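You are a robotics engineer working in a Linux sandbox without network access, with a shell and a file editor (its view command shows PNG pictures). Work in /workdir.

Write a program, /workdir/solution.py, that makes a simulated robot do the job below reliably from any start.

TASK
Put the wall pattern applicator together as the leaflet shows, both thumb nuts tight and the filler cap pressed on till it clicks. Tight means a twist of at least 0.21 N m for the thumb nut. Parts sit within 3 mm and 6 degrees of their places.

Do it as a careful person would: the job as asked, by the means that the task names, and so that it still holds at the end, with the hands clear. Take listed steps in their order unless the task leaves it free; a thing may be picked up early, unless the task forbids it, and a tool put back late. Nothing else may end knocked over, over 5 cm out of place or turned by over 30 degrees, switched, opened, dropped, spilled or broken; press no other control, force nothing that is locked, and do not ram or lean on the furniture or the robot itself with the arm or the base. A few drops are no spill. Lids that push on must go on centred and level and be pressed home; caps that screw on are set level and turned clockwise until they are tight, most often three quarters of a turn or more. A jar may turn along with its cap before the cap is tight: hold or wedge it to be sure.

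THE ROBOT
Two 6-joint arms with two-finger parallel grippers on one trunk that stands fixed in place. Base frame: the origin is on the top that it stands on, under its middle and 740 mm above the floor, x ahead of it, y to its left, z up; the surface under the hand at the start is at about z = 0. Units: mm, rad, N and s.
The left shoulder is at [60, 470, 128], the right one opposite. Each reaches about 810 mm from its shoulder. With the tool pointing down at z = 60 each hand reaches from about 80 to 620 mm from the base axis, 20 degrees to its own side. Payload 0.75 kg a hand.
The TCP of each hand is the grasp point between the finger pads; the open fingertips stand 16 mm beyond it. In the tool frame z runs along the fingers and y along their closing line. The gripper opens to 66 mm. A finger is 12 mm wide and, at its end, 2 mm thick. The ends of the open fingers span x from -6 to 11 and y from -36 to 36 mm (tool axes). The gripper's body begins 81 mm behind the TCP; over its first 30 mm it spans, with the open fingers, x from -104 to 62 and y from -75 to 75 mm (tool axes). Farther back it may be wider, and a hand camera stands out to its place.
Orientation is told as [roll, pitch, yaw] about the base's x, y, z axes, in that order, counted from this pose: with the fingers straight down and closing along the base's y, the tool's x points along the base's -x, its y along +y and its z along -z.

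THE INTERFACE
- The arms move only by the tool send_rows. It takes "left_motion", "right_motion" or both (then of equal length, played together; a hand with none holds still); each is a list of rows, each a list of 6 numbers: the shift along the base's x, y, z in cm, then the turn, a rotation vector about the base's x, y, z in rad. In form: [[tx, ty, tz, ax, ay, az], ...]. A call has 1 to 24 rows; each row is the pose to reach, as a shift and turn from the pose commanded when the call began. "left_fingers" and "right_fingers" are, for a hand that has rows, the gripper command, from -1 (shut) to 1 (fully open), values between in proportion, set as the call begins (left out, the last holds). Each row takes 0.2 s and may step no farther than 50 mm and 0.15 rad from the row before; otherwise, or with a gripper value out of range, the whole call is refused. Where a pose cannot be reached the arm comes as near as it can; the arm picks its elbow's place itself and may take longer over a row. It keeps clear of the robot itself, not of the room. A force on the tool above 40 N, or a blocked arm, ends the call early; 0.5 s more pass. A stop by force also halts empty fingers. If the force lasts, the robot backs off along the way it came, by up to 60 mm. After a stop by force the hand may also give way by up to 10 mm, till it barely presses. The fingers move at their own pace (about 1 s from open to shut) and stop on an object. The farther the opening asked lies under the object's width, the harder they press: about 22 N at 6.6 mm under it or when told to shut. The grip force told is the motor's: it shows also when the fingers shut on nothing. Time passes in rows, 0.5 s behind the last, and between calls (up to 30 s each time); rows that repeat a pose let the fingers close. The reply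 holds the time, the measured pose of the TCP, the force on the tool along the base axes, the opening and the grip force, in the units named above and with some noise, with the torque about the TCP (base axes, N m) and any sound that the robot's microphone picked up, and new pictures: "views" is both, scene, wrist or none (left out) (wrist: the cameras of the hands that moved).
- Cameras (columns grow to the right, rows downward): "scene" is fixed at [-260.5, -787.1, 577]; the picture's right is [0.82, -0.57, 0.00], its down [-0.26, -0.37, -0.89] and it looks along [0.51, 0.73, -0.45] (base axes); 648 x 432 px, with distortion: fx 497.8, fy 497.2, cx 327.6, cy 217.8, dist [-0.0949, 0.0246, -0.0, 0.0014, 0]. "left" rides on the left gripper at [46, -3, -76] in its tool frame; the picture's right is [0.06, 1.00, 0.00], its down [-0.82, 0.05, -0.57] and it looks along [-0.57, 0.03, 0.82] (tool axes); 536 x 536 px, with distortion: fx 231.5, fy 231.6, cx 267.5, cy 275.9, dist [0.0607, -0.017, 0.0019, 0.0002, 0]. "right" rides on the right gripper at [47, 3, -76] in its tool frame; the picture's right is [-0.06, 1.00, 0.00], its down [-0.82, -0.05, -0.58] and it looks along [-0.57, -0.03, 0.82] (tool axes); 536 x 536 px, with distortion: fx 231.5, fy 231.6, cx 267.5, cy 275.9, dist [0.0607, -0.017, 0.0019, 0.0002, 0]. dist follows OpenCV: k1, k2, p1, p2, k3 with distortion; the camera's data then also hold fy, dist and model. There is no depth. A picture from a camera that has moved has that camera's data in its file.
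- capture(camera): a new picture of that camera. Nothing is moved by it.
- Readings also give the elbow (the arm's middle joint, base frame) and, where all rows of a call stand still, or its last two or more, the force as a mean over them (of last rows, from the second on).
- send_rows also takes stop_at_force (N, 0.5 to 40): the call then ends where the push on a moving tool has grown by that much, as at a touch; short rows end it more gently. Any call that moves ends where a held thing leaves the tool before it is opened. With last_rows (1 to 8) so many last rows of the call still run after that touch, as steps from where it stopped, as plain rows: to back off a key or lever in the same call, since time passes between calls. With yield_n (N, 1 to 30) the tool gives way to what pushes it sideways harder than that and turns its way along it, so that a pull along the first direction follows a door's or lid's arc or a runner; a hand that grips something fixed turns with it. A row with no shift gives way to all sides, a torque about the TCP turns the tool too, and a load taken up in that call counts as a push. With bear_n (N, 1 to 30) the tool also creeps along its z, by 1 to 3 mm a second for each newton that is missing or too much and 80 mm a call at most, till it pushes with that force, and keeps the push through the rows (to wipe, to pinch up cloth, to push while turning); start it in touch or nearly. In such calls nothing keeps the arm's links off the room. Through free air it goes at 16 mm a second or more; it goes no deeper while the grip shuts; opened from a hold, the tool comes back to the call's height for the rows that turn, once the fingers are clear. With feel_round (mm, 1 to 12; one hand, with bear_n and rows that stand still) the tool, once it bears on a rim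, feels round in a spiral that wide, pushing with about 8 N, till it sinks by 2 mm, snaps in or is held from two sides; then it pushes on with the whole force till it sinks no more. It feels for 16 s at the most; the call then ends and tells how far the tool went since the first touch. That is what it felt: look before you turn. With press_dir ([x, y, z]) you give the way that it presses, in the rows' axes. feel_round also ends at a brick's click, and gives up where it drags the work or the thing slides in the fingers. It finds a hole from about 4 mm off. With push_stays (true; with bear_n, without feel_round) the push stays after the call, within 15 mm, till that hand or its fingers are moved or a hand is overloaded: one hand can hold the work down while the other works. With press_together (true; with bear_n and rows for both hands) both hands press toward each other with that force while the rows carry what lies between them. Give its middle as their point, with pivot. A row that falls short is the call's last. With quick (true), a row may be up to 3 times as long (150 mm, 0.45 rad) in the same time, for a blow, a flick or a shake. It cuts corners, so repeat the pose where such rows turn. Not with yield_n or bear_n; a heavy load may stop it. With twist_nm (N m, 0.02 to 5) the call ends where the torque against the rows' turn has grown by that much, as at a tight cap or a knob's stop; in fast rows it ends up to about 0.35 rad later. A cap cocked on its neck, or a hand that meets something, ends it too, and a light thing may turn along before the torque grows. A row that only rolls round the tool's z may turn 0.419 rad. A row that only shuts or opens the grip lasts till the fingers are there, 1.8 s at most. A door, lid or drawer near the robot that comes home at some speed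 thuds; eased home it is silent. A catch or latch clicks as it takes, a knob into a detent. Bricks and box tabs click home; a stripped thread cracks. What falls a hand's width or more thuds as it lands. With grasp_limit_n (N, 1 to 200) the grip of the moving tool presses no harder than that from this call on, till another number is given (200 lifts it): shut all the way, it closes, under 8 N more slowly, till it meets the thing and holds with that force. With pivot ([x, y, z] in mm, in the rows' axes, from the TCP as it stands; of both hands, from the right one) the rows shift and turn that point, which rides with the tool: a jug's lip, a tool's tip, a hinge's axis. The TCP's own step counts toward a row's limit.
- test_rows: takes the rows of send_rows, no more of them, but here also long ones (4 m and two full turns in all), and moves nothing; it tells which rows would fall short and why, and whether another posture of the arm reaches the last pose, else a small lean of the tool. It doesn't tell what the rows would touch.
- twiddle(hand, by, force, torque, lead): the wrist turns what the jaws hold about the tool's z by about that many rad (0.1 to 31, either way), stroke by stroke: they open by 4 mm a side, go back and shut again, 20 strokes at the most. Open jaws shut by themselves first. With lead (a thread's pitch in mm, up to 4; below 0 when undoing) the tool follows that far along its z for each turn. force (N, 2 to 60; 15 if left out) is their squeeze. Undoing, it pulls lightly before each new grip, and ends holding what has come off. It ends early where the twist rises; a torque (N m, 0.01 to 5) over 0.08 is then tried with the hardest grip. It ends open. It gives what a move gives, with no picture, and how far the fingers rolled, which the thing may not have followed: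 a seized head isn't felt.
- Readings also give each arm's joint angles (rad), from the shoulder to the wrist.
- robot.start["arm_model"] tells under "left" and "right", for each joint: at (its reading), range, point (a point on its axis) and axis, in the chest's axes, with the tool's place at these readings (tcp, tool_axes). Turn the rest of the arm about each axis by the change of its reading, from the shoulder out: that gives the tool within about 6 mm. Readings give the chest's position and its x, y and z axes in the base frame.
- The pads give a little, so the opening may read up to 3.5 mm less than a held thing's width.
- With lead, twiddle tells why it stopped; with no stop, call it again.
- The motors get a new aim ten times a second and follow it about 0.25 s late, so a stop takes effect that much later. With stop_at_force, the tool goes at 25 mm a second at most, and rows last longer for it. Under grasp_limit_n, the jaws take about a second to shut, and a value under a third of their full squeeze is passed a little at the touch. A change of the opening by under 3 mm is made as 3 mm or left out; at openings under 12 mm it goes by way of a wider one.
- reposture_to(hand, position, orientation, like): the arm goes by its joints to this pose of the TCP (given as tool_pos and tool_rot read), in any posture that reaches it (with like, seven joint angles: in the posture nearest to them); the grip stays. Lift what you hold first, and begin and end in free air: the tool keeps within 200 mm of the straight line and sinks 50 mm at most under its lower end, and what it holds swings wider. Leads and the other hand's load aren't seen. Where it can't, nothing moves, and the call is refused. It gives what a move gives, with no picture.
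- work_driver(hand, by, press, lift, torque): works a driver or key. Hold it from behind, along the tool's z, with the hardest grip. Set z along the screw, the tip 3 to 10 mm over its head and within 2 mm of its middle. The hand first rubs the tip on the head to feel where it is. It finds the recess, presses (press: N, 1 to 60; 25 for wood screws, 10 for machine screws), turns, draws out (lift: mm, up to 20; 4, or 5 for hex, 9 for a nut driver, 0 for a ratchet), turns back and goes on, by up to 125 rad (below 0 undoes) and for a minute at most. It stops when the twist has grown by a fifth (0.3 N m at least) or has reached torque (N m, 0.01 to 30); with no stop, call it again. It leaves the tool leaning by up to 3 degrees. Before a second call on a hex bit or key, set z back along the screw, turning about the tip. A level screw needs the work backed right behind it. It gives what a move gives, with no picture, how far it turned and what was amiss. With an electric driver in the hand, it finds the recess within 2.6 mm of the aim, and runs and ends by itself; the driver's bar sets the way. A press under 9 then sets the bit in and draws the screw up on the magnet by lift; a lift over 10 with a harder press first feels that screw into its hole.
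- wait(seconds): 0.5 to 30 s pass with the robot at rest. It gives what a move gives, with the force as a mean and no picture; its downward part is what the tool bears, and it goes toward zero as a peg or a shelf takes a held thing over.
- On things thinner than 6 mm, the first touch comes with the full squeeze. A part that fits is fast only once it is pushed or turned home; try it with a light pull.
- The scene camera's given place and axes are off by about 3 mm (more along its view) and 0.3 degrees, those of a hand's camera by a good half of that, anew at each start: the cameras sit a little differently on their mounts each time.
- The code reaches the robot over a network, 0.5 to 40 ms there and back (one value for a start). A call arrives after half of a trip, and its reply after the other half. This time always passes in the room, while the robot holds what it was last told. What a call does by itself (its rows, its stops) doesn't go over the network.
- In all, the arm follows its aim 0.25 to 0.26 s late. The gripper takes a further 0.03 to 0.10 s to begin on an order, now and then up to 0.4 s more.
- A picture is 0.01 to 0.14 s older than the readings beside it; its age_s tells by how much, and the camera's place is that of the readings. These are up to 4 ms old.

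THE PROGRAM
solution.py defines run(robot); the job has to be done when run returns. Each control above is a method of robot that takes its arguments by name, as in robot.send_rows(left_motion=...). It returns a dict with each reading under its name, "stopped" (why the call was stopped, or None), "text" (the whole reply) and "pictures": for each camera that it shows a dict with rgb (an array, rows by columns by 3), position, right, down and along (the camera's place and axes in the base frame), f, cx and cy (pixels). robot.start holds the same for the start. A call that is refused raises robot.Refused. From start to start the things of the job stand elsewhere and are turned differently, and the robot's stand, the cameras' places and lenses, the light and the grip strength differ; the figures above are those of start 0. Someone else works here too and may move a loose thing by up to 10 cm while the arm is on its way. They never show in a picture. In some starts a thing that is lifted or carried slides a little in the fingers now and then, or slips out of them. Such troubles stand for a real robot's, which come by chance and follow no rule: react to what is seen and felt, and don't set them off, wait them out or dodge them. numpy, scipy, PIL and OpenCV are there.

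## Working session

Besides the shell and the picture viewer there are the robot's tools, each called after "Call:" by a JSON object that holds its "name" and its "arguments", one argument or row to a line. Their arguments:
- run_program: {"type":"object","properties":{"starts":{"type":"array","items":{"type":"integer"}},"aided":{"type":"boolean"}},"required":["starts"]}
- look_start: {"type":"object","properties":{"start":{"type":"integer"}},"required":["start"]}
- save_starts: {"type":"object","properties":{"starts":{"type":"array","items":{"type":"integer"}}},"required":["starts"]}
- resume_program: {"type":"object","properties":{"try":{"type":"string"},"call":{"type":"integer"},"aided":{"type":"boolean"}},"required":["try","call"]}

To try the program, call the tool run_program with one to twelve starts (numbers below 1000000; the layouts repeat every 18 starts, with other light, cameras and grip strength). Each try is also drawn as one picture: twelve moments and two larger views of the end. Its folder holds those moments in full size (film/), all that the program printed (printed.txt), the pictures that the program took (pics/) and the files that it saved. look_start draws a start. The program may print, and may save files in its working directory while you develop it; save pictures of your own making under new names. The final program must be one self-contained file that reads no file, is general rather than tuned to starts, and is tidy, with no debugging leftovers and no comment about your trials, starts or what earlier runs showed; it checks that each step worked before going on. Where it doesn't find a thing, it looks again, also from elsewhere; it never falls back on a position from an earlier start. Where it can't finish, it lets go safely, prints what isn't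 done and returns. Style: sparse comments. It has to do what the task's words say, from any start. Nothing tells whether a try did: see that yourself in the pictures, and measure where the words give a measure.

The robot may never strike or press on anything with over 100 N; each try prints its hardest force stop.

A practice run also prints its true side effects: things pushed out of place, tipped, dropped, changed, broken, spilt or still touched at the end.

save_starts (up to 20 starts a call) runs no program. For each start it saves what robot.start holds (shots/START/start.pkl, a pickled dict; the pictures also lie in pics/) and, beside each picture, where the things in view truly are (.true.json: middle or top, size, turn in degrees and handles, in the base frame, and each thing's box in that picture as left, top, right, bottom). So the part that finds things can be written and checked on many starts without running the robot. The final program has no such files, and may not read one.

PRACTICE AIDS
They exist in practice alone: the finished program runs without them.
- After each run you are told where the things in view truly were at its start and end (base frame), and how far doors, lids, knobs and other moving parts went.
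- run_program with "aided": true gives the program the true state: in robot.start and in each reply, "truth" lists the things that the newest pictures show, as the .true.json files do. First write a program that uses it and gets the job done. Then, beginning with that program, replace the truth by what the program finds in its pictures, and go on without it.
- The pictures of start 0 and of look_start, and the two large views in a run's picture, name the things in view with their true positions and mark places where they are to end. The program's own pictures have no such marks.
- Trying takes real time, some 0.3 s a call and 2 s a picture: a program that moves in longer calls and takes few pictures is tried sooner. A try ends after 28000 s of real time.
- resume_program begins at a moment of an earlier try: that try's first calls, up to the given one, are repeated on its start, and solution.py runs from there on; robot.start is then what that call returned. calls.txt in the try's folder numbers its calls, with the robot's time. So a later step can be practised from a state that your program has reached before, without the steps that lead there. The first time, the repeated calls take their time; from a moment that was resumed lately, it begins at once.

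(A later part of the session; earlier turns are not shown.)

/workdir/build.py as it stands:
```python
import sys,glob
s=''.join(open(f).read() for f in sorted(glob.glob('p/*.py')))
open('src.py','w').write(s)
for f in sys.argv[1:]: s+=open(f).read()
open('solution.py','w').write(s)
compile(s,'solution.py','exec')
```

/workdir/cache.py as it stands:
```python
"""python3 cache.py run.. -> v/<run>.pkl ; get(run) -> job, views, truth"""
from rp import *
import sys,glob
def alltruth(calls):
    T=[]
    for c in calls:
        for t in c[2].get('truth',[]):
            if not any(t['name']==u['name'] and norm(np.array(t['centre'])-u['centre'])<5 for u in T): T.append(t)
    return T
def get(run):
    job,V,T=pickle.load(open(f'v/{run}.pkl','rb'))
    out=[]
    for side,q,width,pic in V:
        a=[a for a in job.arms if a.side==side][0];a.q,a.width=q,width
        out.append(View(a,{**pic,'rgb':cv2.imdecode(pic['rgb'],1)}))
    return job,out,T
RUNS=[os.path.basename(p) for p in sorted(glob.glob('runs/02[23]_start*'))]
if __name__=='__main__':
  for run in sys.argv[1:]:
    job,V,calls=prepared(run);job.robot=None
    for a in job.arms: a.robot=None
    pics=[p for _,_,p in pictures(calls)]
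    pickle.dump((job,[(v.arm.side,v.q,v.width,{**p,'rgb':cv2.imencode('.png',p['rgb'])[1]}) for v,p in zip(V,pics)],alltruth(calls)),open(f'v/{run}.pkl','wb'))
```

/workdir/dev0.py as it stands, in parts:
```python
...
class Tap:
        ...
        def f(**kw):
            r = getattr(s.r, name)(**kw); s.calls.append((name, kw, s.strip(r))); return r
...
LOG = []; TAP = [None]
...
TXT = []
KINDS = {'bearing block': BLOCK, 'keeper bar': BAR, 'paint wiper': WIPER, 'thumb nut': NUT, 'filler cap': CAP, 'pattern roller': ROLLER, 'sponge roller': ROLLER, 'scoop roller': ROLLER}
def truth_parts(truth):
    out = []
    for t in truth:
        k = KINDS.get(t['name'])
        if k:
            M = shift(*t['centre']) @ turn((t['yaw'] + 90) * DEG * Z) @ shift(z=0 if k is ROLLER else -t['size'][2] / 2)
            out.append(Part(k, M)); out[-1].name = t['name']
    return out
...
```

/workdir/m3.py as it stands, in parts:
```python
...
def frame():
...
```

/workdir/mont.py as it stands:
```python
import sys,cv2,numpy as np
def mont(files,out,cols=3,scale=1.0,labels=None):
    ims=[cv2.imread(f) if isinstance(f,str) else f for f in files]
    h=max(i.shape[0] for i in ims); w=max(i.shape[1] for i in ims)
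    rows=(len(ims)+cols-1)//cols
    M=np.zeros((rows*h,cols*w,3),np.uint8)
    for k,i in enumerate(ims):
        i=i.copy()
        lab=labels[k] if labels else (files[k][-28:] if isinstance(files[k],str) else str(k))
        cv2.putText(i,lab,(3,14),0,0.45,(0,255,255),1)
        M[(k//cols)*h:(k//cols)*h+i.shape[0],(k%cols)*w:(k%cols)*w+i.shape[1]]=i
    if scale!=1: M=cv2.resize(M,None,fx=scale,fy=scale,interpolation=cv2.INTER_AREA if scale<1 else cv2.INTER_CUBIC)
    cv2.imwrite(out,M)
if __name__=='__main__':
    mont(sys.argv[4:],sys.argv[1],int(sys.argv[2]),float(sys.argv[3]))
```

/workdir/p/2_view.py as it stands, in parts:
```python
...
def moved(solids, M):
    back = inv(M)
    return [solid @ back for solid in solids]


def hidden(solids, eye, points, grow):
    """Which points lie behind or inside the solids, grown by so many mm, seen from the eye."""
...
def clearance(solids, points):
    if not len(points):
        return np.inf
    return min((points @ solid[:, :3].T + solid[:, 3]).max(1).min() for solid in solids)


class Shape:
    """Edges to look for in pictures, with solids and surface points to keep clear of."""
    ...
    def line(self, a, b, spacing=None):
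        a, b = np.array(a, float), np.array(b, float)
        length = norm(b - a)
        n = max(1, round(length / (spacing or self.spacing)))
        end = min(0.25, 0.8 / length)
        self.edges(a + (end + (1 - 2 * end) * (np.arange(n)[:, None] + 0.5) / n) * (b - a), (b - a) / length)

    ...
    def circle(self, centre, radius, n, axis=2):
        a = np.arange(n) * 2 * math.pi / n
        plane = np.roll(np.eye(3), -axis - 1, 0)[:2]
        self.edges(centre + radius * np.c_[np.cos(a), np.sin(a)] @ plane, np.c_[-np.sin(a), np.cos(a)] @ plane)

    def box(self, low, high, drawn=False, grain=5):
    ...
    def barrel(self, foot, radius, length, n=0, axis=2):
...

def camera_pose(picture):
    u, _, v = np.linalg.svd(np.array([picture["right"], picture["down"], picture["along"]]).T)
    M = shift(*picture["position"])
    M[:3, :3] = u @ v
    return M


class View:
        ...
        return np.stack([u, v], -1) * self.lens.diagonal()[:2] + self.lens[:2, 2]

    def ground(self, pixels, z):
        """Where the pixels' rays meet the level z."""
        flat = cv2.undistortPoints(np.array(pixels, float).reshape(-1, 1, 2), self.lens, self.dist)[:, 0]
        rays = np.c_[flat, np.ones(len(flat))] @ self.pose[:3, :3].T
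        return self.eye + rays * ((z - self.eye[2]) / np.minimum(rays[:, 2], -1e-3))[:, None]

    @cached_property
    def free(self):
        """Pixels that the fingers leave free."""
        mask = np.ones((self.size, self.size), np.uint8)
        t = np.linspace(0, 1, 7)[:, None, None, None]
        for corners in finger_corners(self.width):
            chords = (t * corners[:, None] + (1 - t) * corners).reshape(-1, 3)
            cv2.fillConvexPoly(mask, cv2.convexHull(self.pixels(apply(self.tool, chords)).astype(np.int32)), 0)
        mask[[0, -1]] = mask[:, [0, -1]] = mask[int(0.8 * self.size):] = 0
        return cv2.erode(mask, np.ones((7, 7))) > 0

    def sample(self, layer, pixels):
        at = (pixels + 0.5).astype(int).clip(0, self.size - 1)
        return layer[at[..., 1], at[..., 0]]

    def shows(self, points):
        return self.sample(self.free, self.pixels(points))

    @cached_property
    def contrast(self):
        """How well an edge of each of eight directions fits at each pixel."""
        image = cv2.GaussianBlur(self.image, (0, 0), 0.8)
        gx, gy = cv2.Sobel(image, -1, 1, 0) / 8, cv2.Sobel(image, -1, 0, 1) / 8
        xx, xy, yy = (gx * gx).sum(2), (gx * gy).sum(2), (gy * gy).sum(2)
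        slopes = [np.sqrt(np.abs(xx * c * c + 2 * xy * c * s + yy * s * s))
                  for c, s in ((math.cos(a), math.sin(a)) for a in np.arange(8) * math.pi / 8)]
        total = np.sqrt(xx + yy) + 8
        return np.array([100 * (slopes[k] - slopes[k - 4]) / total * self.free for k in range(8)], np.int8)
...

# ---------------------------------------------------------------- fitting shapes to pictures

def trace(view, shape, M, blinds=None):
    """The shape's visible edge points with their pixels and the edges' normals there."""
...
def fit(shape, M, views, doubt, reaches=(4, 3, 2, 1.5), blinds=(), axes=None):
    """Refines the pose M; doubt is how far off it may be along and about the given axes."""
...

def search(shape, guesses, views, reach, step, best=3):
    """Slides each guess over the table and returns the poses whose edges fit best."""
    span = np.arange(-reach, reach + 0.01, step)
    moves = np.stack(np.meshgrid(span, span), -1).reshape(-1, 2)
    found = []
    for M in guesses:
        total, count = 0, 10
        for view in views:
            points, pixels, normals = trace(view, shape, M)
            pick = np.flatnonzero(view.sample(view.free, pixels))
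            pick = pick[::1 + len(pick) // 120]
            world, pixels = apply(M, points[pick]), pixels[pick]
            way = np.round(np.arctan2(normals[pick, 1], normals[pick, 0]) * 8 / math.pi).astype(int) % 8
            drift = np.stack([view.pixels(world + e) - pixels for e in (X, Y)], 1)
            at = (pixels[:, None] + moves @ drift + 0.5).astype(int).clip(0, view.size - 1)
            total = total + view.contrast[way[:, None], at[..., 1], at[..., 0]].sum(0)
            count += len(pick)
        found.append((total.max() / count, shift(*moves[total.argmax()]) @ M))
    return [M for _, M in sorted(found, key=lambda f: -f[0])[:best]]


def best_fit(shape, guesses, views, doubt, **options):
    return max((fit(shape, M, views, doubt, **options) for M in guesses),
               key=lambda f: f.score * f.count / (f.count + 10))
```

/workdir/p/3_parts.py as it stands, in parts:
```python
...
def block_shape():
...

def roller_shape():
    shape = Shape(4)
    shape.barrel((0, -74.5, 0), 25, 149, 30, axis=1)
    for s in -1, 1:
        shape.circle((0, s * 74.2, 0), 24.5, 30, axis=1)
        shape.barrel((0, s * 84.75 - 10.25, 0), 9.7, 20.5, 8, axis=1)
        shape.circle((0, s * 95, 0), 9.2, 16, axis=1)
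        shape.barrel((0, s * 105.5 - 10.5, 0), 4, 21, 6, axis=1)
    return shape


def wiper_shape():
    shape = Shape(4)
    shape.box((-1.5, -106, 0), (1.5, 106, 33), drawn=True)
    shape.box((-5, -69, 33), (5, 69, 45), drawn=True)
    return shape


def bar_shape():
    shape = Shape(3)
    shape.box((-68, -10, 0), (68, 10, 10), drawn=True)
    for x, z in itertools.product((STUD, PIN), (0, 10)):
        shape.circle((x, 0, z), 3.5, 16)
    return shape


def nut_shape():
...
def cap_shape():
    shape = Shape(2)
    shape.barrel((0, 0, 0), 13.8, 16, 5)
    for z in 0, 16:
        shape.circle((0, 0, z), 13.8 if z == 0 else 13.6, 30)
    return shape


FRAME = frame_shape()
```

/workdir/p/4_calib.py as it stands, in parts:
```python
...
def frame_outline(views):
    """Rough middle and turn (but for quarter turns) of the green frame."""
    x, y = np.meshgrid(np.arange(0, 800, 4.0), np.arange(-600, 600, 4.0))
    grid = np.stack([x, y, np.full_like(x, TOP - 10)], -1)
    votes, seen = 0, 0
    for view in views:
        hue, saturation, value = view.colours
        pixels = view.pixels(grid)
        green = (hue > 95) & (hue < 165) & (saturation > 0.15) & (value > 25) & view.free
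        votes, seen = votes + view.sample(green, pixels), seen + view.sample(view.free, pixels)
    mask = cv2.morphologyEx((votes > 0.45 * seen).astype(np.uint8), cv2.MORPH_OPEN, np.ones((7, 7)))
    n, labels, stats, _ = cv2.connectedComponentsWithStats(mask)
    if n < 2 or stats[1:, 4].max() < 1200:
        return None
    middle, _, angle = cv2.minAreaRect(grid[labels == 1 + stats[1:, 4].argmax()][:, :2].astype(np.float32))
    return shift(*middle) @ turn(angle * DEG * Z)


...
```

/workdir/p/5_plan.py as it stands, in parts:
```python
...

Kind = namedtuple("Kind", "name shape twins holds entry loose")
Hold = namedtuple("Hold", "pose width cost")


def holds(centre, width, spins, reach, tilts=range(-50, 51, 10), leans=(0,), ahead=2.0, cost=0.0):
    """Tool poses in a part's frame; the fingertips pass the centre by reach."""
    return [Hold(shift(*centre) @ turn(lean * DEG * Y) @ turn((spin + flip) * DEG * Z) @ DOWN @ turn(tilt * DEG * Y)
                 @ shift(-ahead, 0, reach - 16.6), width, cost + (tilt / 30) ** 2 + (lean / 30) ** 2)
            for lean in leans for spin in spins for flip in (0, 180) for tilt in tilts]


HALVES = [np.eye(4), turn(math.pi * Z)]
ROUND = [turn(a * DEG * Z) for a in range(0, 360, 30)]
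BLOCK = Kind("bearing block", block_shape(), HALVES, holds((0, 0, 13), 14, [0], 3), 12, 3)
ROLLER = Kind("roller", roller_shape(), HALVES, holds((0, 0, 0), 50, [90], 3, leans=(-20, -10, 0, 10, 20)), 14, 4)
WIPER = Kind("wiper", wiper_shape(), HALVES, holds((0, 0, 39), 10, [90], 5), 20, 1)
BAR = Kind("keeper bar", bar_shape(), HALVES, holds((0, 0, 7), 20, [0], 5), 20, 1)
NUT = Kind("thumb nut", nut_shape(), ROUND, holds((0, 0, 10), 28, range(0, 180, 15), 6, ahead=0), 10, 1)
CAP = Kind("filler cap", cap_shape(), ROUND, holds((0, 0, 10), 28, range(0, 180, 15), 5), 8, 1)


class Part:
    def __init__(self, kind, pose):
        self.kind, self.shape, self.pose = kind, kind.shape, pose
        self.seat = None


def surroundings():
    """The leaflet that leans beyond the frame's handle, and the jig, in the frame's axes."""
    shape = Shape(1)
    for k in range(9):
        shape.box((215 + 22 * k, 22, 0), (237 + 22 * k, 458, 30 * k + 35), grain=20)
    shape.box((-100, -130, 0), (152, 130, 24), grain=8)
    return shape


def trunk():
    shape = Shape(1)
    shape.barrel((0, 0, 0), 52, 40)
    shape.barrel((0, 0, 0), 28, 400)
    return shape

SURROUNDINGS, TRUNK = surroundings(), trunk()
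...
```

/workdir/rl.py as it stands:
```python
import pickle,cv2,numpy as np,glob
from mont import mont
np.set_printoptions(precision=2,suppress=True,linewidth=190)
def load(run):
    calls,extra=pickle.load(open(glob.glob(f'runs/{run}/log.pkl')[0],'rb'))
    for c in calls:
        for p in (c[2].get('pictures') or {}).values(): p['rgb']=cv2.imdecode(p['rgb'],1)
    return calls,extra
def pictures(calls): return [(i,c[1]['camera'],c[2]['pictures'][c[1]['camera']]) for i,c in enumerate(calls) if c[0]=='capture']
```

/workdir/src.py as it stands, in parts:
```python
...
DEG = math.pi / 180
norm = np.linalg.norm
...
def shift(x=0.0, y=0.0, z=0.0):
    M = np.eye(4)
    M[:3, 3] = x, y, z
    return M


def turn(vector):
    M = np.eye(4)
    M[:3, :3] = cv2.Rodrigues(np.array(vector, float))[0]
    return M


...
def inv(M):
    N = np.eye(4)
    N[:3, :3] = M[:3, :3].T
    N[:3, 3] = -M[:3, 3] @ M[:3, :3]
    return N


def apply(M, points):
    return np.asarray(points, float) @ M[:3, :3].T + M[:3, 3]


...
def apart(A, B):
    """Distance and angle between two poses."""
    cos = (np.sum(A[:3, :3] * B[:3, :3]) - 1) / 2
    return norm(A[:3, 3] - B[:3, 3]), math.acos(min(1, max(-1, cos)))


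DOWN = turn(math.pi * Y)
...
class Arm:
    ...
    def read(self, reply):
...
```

```bash
cd /workdir && python3 - <<'E'
s=open('p/2_view.py').read()
a=s.index('    @cached_property\n    def colours');b=s.index('# ---------------------------------------------------------------- fitting')
s=s[:a]+'''    @cached_property
    def tints(self):
        """A layer for each of TINTS that marks the pixels of that tint."""
        image = self.image
        top, bottom = image.max(2), image.min(2)
        grey = (top - bottom < 0.25 * top) & (top > 60) & (top < 230) & self.free
        if grey.sum() < 2000:
            grey = self.free
        cast = np.median(image[grey] / (1 + image[grey].mean(1, keepdims=True)), 0)
        hue, saturation, value = cv2.split(cv2.cvtColor((image / cast).astype(np.float32), cv2.COLOR_RGB2HSV))
        level, grey = np.median(value[grey]), saturation < 0.22
        for spread in 161, 61:
            bare = (grey & self.free & (value > 0.7 * level) & (value < 1.17 * level)).astype(np.float32)
            level = (cv2.blur(value * bare, (spread, spread)) + 0.01 * level) / (cv2.blur(bare, (spread, spread)) + 0.01)
        value = value / level
        hues = [(saturation > least) & (value > 0.3) & ((hue - low) % 360 < span) for low, span, least in HUES.values()]
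        return np.dstack([grey & (value > 0.55) & (value < 1.17), grey & (value > 1.17), value < 0.55, *hues])


'''+s[b:]
s=s.replace('''def camera_pose(picture):''','''HUES = {"red": (345, 26, 0.45), "orange": (11, 17, 0.35), "wood": (28, 11, 0.25), "yellow": (38.5, 22, 0.25),
        "green": (95, 70, 0.15), "blue": (205, 35, 0.45)}  # first hue, span, least saturation
TINTS = {name: k for k, name in enumerate(["bare", "pale", "dark", *HUES])}


def camera_pose(picture):''')
open('p/2_view.py','w').write(s)
s=open('p/4_calib.py').read()
s=s.replace('''        hue, saturation, value = view.colours
        pixels = view.pixels(grid)
        green = (hue > 95) & (hue < 165) & (saturation > 0.15) & (value > 25) & view.free
''','''        pixels = view.pixels(grid)
        green = view.tints[..., TINTS["green"]] & view.free
''')
open('p/4_calib.py','w').write(s)
E
python3 build.py; cat > t1.py <<'E'
from cache import *
import sys
CELL=3
def top_view(views,z):
    x,y=np.meshgrid(np.arange(-60,760,CELL),np.arange(-640,600,CELL),indexing='ij')
    grid=np.stack([x,y,np.full(x.shape,z)],-1);total,weight=0,1e-9
    for view in views:
        pixels=view.pixels(grid);t=view.sample(view.tints,pixels)
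        w=view.sample(view.free,pixels)*(300/norm(grid-view.eye,axis=-1))**4*np.where(t[...,TINTS['green']],0.1,1)
        total=total+t*w[...,None];weight=weight+w
    return total/weight[...,None]
C=np.array([(90,90,90),(255,255,255),(0,0,0),(0,0,255),(0,120,255),(60,110,150),(0,255,255),(0,160,0),(255,0,0)])
ims=[]
for run in [RUNS[int(k)] for k in sys.argv[1:]]:
    job,V,T=get(run);t=time.time();m=top_view(V,10);print(time.time()-t)
    ims.append(cv2.resize((m@C).clip(0,255).astype('u1')[::-1,::-1],None,fx=2,fy=2))
mont(ims,'v/a.png',2)
E
python3 t1.py 0 3 6 15 2>&1 | tail
```

```text
1.78678560256958
1.7337005138397217
1.7470550537109375
1.8800756931304932
```

View /workdir/v/a.png

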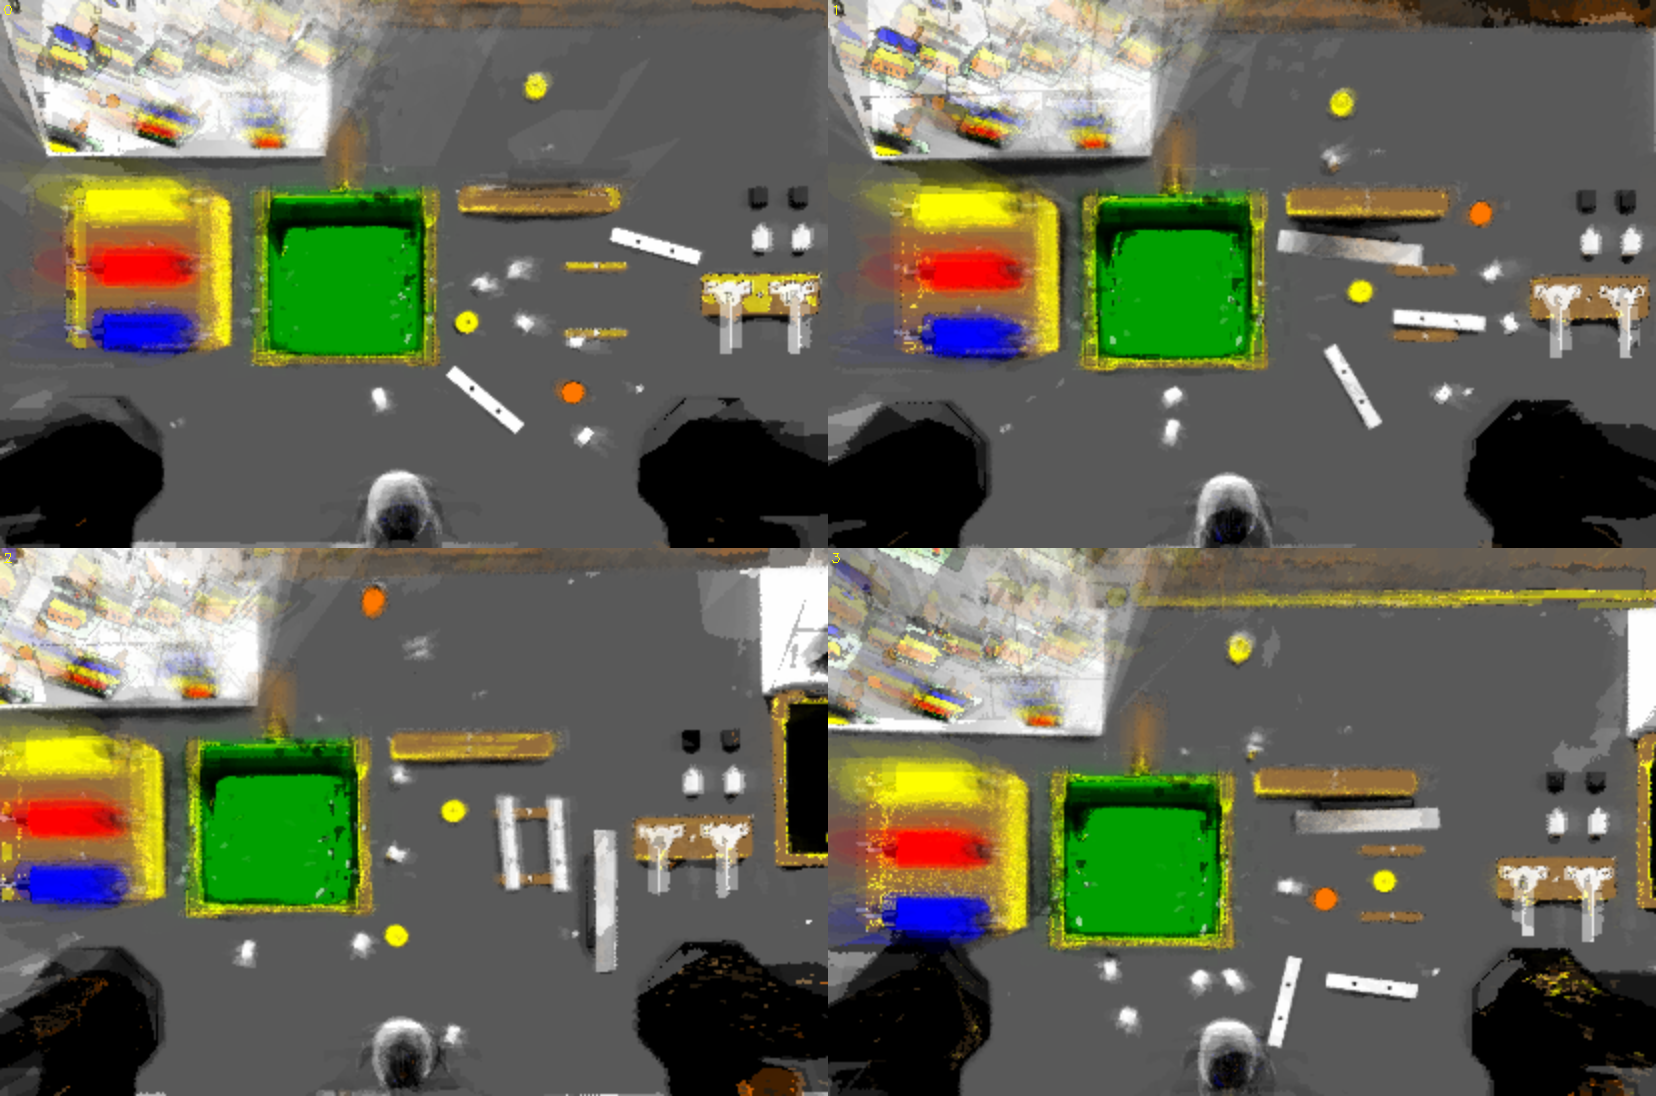

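```bash
cd /workdir && python3 - <<'E' 2>&1 | tail
from sh import *
calls,(LOG,_)=load('015_start0')
print([(e[0],e[1],e[2]) for e in LOG if e[2] in('roller','wiper') and e[1]!='slide?'])
calls,(LOG,_)=load('021_start0')
print([(e[0],e[1],e[2]) for e in LOG if e[1]!='slide?'])
E
```

```text
[(305, 'pick', 'roller'), (315, 'load', 'roller'), (325, 'seen', 'roller'), (329, 'pick', 'roller'), (336, 'load', 'roller'), (346, 'seen', 'roller'), (350, 'pick', 'roller'), (357, 'load', 'roller'), (366, 'seen', 'roller'), (373, 'pick', 'wiper'), (379, 'load', 'wiper'), (402, 'seen', 'wiper')]
[(6, 'pick', 'thumb nut'), (13, 'load', 'thumb nut'), (13, 'frame', 'frame'), (93, 'pick', 'filler cap'), (102, 'load', 'filler cap'), (102, 'frame', 'frame')]
```

```bash
cd /workdir && python3 - <<'E' 2>&1 | tail
from rl import *
ims=[]
calls,_=load('015_start0');P=pictures(calls)
for n in (303,305,315,325,373,379,402):
    p=[p for i,_,p in P if i<=n][-1];ims.append((255*(p['rgb'][:440,:,::-1]/255)**.7).astype('u1'))
calls,_=load('021_start0');P=pictures(calls)
p=[p for i,_,p in P if i<=93][-1];ims.append(cv2.resize(p['rgb'][120:230,200:334,::-1],None,fx=4,fy=4,interpolation=cv2.INTER_CUBIC))
mont(ims,'v/a.png',4)
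E
```

```text
(no output)
```

View /workdir/v/a.png

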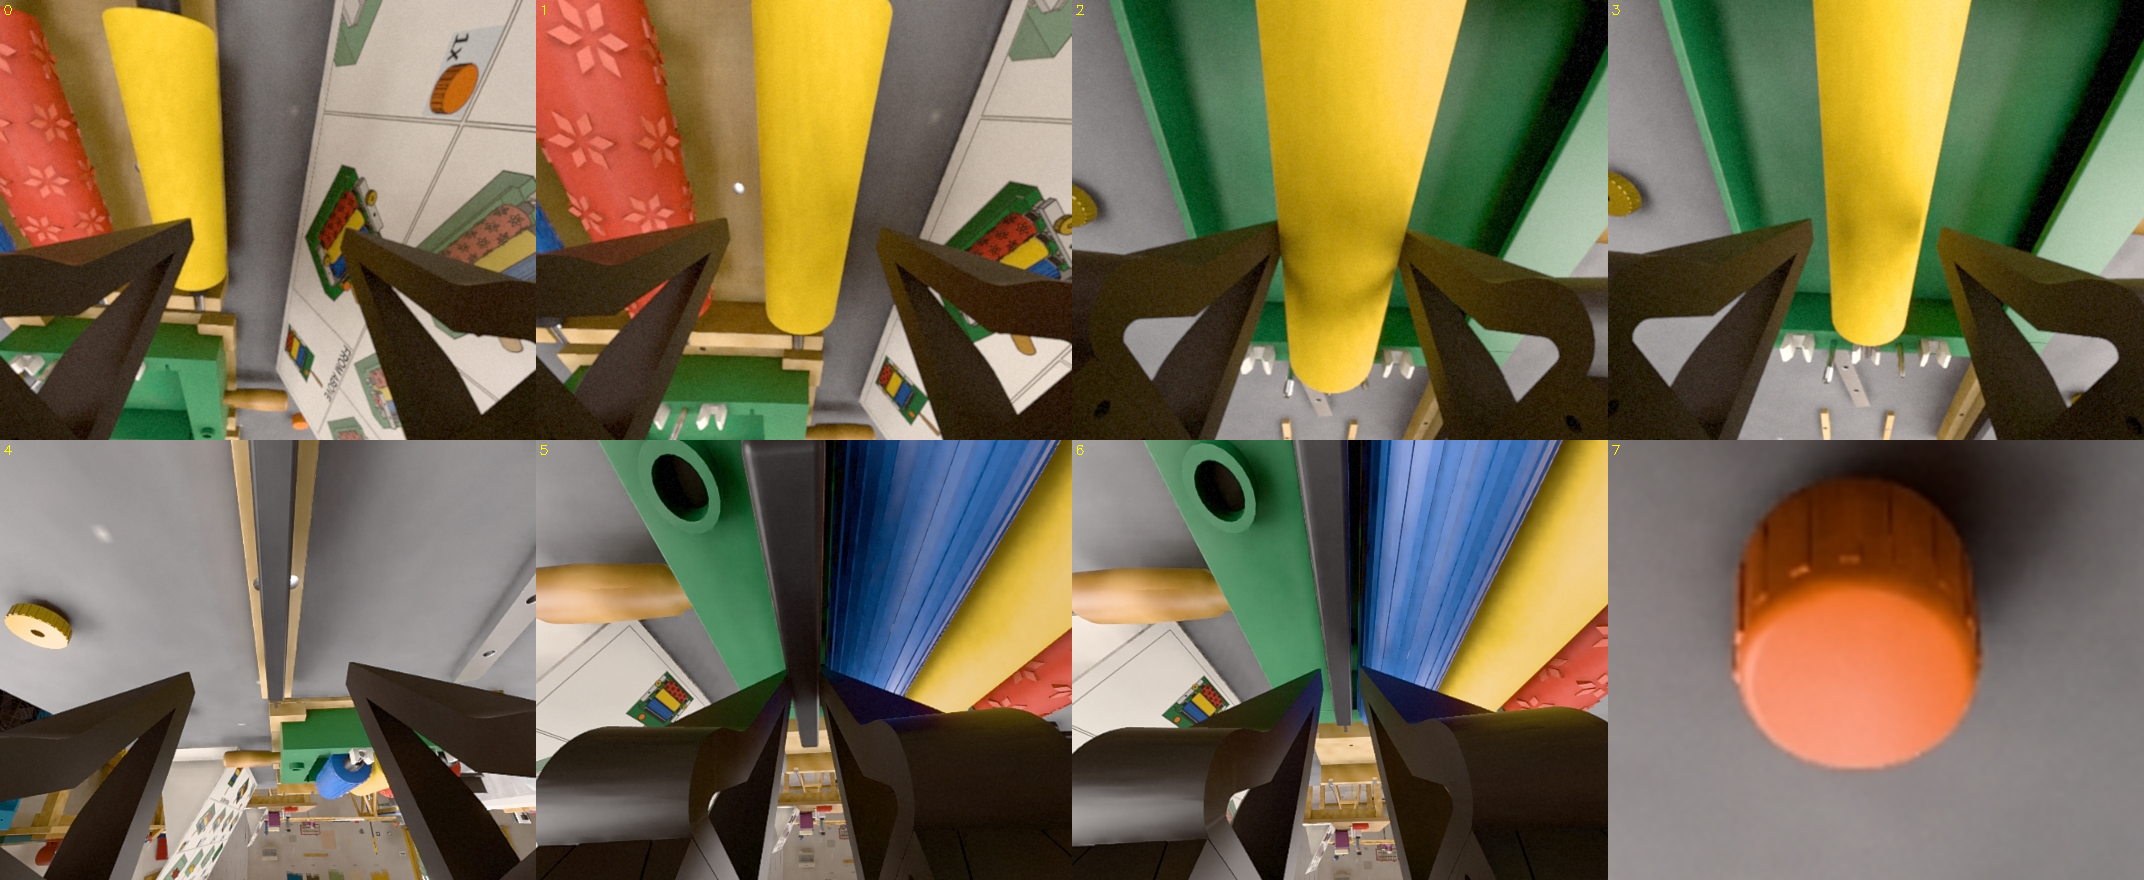

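```bash
cd /workdir && python3 - <<'E'
s=open('p/2_view.py').read()
s=s.replace('"wood": (28, 11, 0.25)','"wood": (28, 16, 0.25)')
a=s.index('def search(');b=s.index('def best_fit(')
s=s[:a]+'''def search(shape, guesses, views, reach, step, best=3, slack=0):
    """Slides each guess over the table and returns the poses whose edges fit best; views may differ by slack steps."""
    span = np.arange(-reach, reach + 0.01, step)
    moves = np.stack(np.meshgrid(span, span), -1).reshape(-1, 2)
    found = []
    for M in guesses:
        total, count = np.zeros(len(moves)), 10
        for view in views:
            points, pixels, normals = trace(view, shape, M)
            pick = np.flatnonzero(view.sample(view.free, pixels))
            pick = pick[::1 + len(pick) // 120]
            world, pixels = apply(M, points[pick]), pixels[pick]
            way = np.round(np.arctan2(normals[pick, 1], normals[pick, 0]) * 8 / math.pi).astype(int) % 8
            drift = np.stack([view.pixels(world + e) - pixels for e in (X, Y)], 1)
            at = (pixels[:, None] + moves @ drift + 0.5).astype(int).clip(0, view.size - 1)
            merit = view.contrast[way[:, None], at[..., 1], at[..., 0]].sum(0).astype(np.float32)
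            near = cv2.dilate(merit.reshape(len(span), -1), np.ones((2 * slack + 1,) * 2)).ravel()
            total += 0.8 * near + 0.2 * merit
            count += len(pick)
        found.append((total.max() / count, shift(*moves[total.argmax()]) @ M))
    return [M for _, M in sorted(found, key=lambda f: -f[0])[:best]]


'''+s[b:]
open('p/2_view.py','w').write(s)

s=open('p/3_parts.py').read()
a=s.index('def roller_shape');b=s.index('def bar_shape')
s=s[:a]+'''def roller_shape():
    shape = Shape(4)
    shape.barrel((0, -74.5, 0), 25, 149, 20, axis=1)
    for s in -1, 1:
        shape.circle((0, s * 74.5, 0), 25, 40, axis=1)
        shape.barrel((0, s * 84.75 - 10.25, 0), 9.7, 20.5, 8, axis=1)
        shape.circle((0, s * 95, 0), 9.7, 20, axis=1)
        shape.barrel((0, s * 105.5 - 10.5, 0), 4, 21, 6, axis=1)
    return shape


def wiper_shape():
    shape = Shape(5)
    shape.box((-1.5, -106, 0), (1.5, 106, 33), drawn=True)
    shape.box((-6, -69, 33), (6, 69, 45), drawn=True)
    return shape


def batten_shape(length, width, height):
    shape = Shape(4)
    shape.box((-length / 2, -width / 2, 0), (length / 2, width / 2, height), drawn=True, grain=4)
    return shape


'''+s[b:]
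s=s.replace('''    shape.barrel((0, 0, 0), 13.8, 16, 5)
    for z in 0, 16:
        shape.circle((0, 0, z), 13.8 if z == 0 else 13.6, 30)
''','''    shape.barrel((0, 0, 0), 13.8, 15, 5)
    shape.barrel((0, 0, 0), 12.8, 16)
    shape.circle((0, 0, 0), 13.8, 30)
    shape.circle((0, 0, 15.6), 13.2, 30)
''')
open('p/3_parts.py','w').write(s)

s=open('p/5_plan.py').read()
a=s.index('Kind = namedtuple');b=s.index('def surroundings')
s=s[:a]+'''Hold = namedtuple("Hold", "pose width cost")
Patch = namedtuple("Patch", "tint length width level")
HALVES = [np.eye(4), turn(math.pi * Z)]
ROUND = [turn(a * DEG * Z) for a in range(0, 360, 30)]
UPRIGHT, AROUND, DIAMETERS = range(-50, 51, 10), range(-180, 180, 10), range(0, 180, 15)


def holds(centre, width, spins, reach, tilts=UPRIGHT, leans=(0,), ahead=2.0, cost=0.0):
    """Tool poses in a part's frame; the fingertips pass the centre by reach."""
    return [Hold(shift(*centre) @ turn(lean * DEG * Y) @ turn((spin + flip) * DEG * Z) @ DOWN @ turn(tilt * DEG * Y)
                 @ shift(-ahead, 0, reach - 16.6), width, cost)
            for lean in leans for spin in spins for flip in (0, 180) for tilt in tilts]


class Kind:
    """A sort of thing: how it looks from above, the ways that it can lie and be held, how deep it enters its seat."""

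    def __init__(self, name, shape, patch, turns=((0, 0, 0),), lifts=(0,), twins=HALVES, grips=(), entry=0, loose=1):
        self.name, self.shape, self.patch, self.lifts = name, shape, patch, lifts
        self.twins, self.holds, self.entry, self.loose = twins, grips, entry, loose
        self.middle = (shape.cloud.min(0) + shape.cloud.max(0)) / 2
        self.radius = norm(shape.cloud - self.middle, axis=1).max()
        self.rests = [self.settled(turn(np.multiply(angles, DEG)) @ self.lengthwise()) for angles in turns]

    def lengthwise(self):
        extent = np.ptp(self.shape.cloud, axis=0)
        return turn((extent[1] > 2 * extent[0]) * math.pi / 2 * Z)

    def settled(self, M):
        """The pose of this orientation that rests on the table at the origin."""
        return shift(*-apply(M, self.middle)[:2], -apply(M, self.shape.cloud)[:, 2].min()) @ M

    @cached_property
    def stances(self):
        """The poses to try at a patch of its tint."""
        yaws = (-2, 0, 2, 178, 180, 182) if self.radius > 30 else range(0, 360, 10)
        poses = []
        for rest, yaw in itertools.product(self.rests, yaws):
            M = turn(yaw * DEG * Z) @ rest
            if all(apart(M @ twin, other)[1] > 0.01 for twin in self.twins for other in poses):
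                poses.append(M)
        return poses


def roller(name, tint):
    return Kind(name, roller_shape(), Patch(tint, 149, 48, 35), lifts=(15, 0), entry=14, loose=4,
                grips=holds((0, 0, 0), 50, [90], 3, leans=(-20, -10, 0, 10, 20)))


BLOCK = Kind("bearing block", block_shape(), Patch("pale", 20, 20, 14),
             [(0, 0, 0), (90, 0, 0), (0, 90, 0), (180, 0, 0)], entry=12, loose=3,
             grips=holds((0, 0, 13), 14, [0], 3) + holds((0, 0, 10), 14, [0], 3, AROUND, cost=2)
             + holds((0, 0, 12), 20, [90], 2, AROUND, cost=3))
SPONGE, PATTERN, SCOOP = roller("sponge roller", "yellow"), roller("pattern roller", "red"), roller("scoop roller", "blue")
WIPER = Kind("wiper", wiper_shape(), Patch("pale", 212, 33, 5), [(0, 0, 0), (82, 0, 0), (180, 0, 0)], entry=15.5,
             grips=holds((0, 0, 39), 12, [90], 5))
BAR = Kind("keeper bar", bar_shape(), Patch("pale", 136, 20, 10), [(0, 0, 0), (25, 0, 0), (90, 0, 0)], (0, 8), entry=20,
           grips=holds((0, 0, 7), 20, [0], 5))
NUT = Kind("thumb nut", nut_shape(), Patch("yellow", 28, 28, 14), [(0, 0, 0), (40, 0, 0), (90, 0, 0), (180, 0, 0)],
           twins=ROUND, entry=10,
           grips=holds((0, 0, 10), 28, DIAMETERS, 6, ahead=0) + holds((0, 0, 9), 28, DIAMETERS, 2, AROUND, cost=3))
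CAP = Kind("filler cap", cap_shape(), Patch("orange", 28, 28, 14), [(0, 0, 0), (90, 0, 0), (180, 0, 0)],
           twins=ROUND, entry=8,
           grips=holds((0, 0, 10), 28, DIAMETERS, 5) + holds((0, 0, 8), 28, DIAMETERS, 2, AROUND, cost=2))
STAND = Kind("wiper stand", batten_shape(236, 28, 20), Patch("wood", 236, 28, 14))
BATTEN = Kind("batten", batten_shape(90, 12, 8), Patch("wood", 90, 12, 5))


class Part:
    def __init__(self, kind, pose):
        self.kind, self.shape, self.pose = kind, kind.shape, pose

    @property
    def middle(self):
        return apply(self.pose, self.kind.middle)

    def meets(self, shape, M):
        return clearance(shape.solids, apply(inv(M) @ self.pose, np.r_[self.shape.cloud, [self.kind.middle]])) < -4


'''+s[b:]
open('p/5_plan.py','w').write(s)
E
cat > p/6_find.py <<'E'


# ---------------------------------------------------------------- finding things

CELL = 3


class Overview:
    """The tints that some views show, as seen from straight above."""

    def __init__(self, views, centre=(350, 0), reach=(420, 640)):
        self.views, self.levels = views, {}
        spans = (np.arange(c - r, c + r, CELL) for c, r in zip(centre, reach))
        self.cells = np.stack(np.meshgrid(*spans, indexing="ij"), -1)

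    def layer(self, tint, z):
        if z not in self.levels:
            grid = np.dstack([self.cells, np.full(self.cells.shape[:2], z)])
            total, weights = 0, 1e-9
            for view in self.views:
                pixels = view.pixels(grid)
                tints = view.sample(view.tints, pixels)
                weight = view.sample(view.free, pixels) * (300 / norm(grid - view.eye, axis=-1)) ** 4
                weight *= 1 - 0.9 * tints[..., TINTS["green"]]
                total, weights = total + tints * weight[..., None], weights + weight
            self.levels[z] = (total / weights[..., None]).astype(np.float32)
        return self.levels[z][..., TINTS[tint]]

    def peaks(self, patch, lift, count):
        """Poses on the table where the tint stands out in the patch's outline, with how well it does."""
        layer = self.layer(patch.tint, patch.level + lift)
        span = np.arange(-(patch.length // 2 // CELL) - 4, patch.length // 2 // CELL + 5) * CELL
        x, y = np.meshgrid(span, span, indexing="ij")
        yaws = np.arange(0, 180, 3) * DEG if patch.length > patch.width else [0]
        merits = []
        for a in yaws:
            along, across = x * math.cos(a) + y * math.sin(a), y * math.cos(a) - x * math.sin(a)
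            out = np.maximum(abs(along) - patch.length / 2, abs(across) - patch.width / 2)
            out = out if len(yaws) > 1 else np.hypot(x, y) - patch.width / 2
            inner, ring = out < -1, (out > 3) & (out < 10)
            merits.append(cv2.filter2D(layer, -1, inner / inner.sum() - ring / ring.sum()))
        merit, yaw = np.max(merits, 0), np.argmax(merits, 0)
        tops = np.argwhere((merit >= cv2.dilate(merit, np.ones((9, 9)))) & (merit > 0.06))
        tops = sorted(map(tuple, tops), key=lambda top: -merit[top])[:count]
        return [(merit[top], shift(*self.cells[top], lift) @ turn(yaws[yaw[top]] * Z)) for top in tops]


def recognise(kind, guesses, views, blinds):
    """The guess that fits best in the nearest views, and how well; the views need not quite agree."""
    middle = apply(guesses[0], kind.middle)
    outline = apply(guesses[0], kind.shape.cloud[::7])

    def worth(view):
        return (view.shows(outline) & ~hidden(blinds, view.eye, outline, 0)).mean() ** 3 / norm(view.eye - middle)

    views = [view for view in sorted(views, key=worth)[-3:] if worth(view) > 1e-4]
    best = 0, guesses[0]
    for M in search(kind.shape, guesses, views, 9, 1.5, 3, slack=2) if views else []:
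        axes = shift(*apply(M, kind.middle))
        fits = [fit(kind.shape, search(kind.shape, [M], [view], 3, 1)[0], [view], [2, 2, 0.3, 0.01, 0.01, 0.08],
                    (2, 1.5), blinds, axes) for view in views]
        score = np.mean([found.score * found.count / (found.count + 5) for found in fits])
        best = max(best, (score, fits[-1].pose), key=lambda pair: pair[0])
    return best


def candidates(kind, overview, count, lifts, blinds):
    """Things of that kind that the overview may show, with their merits."""
    found = []
    for lift in lifts:
        for merit, M in overview.peaks(kind.patch, lift, count):
            score, pose = recognise(kind, [M @ stance for stance in kind.stances], overview.views, blinds)
            found.append((score, merit, Part(kind, pose)))
    return found
E
python3 build.py
python3 - <<'E'
s=open('dev0.py').read()
s=s.replace("'pattern roller': ROLLER, 'sponge roller': ROLLER, 'scoop roller': ROLLER","'pattern roller': PATTERN, 'sponge roller': SPONGE, 'scoop roller': SCOOP").replace("0 if k is ROLLER else","0 if 'roller' in k.name else")
open('dev0.py','w').write(s)
E
cat > t1.py <<'E'
from cache import *
import sys
run=sys.argv[1];job,V,T=get(run);t0=time.time()
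F=[t for t in T if t['name']=='applicator frame'][0];off=job.frame[:3,3]*[1,1,0]-(np.array(F['centre'])*[1,1,0]-[72,0,0])
O=Overview(V);bl=moved(FRAME.solids,job.frame);out=[]
for kind,n in ((BLOCK,25),(NUT,8),(CAP,5),(BAR,6),(WIPER,4),(SPONGE,2),(PATTERN,2),(SCOOP,2),(STAND,3),(BATTEN,6)):
    for score,merit,p in candidates(kind,O,n,kind.lifts,bl):
        tr=[t for t in T if KINDS.get(t['name']) is kind];d=[(norm(np.array(t['centre'])+off-p.middle),(math.degrees(math.atan2(p.pose[1,0],p.pose[0,0]))-t['yaw'])%180-90) for t in tr]
        out.append((run,kind.name,score,merit,min(d) if d else (999,0),apply(inv(job.frame),p.middle),math.degrees(math.acos(p.pose[2,2].clip(-1,1))),p.meets(SURROUNDINGS,job.frame) or p.meets(FRAME,job.frame)))
pickle.dump(out,open(f'v/det_{run}.pkl','wb'));print(run,round(time.time()-t0),end=' ')
E
(ls runs | grep -E '^02[23]_' | xargs -P2 -n1 env OMP_NUM_THREADS=1 python3 t1.py) 2>&1 | tail -5
cat > t2.py <<'E'
from rl import *
R=[r for f in sorted(glob.glob('v/det_*.pkl')) for r in pickle.load(open(f,'rb'))]
im=[]
for name in dict.fromkeys(r[1] for r in R):
    I=np.full((320,320,3),255,'u1')
    for k in range(0,320,30): cv2.line(I,(k,0),(k,319),(225,)*3);cv2.line(I,(0,319-k),(319,319-k),(225,)*3)
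    for r in R:
        if r[1]==name: cv2.circle(I,(int(r[2]*300),319-int(r[3]*300)),2,((0,160,0) if r[6]<35 else (255,120,0)) if r[4][0]<12 else (170,170,170) if r[7] else (0,0,255),-1)
    cv2.putText(I,name+' %d'%len({(r[0],tuple((r[5][:2]/40).round())) for r in R if r[1]==name and r[4][0]<12}),(20,15),0,.5,(0,0,0));im.append(I)
mont(im,'v/a.png',5)
E
python3 t2.py
```

```text
022_start100 19 022_start101 19 022_start102 19 022_start103 19 022_start104 19 022_start105 19 022_start106 19 022_start107 19 022_start108 19 023_start109 19 023_start110 19 023_start111 20 023_start112 20 023_start113 20 023_start114 20 023_start115 20 023_start116 19 023_start117 20 
```

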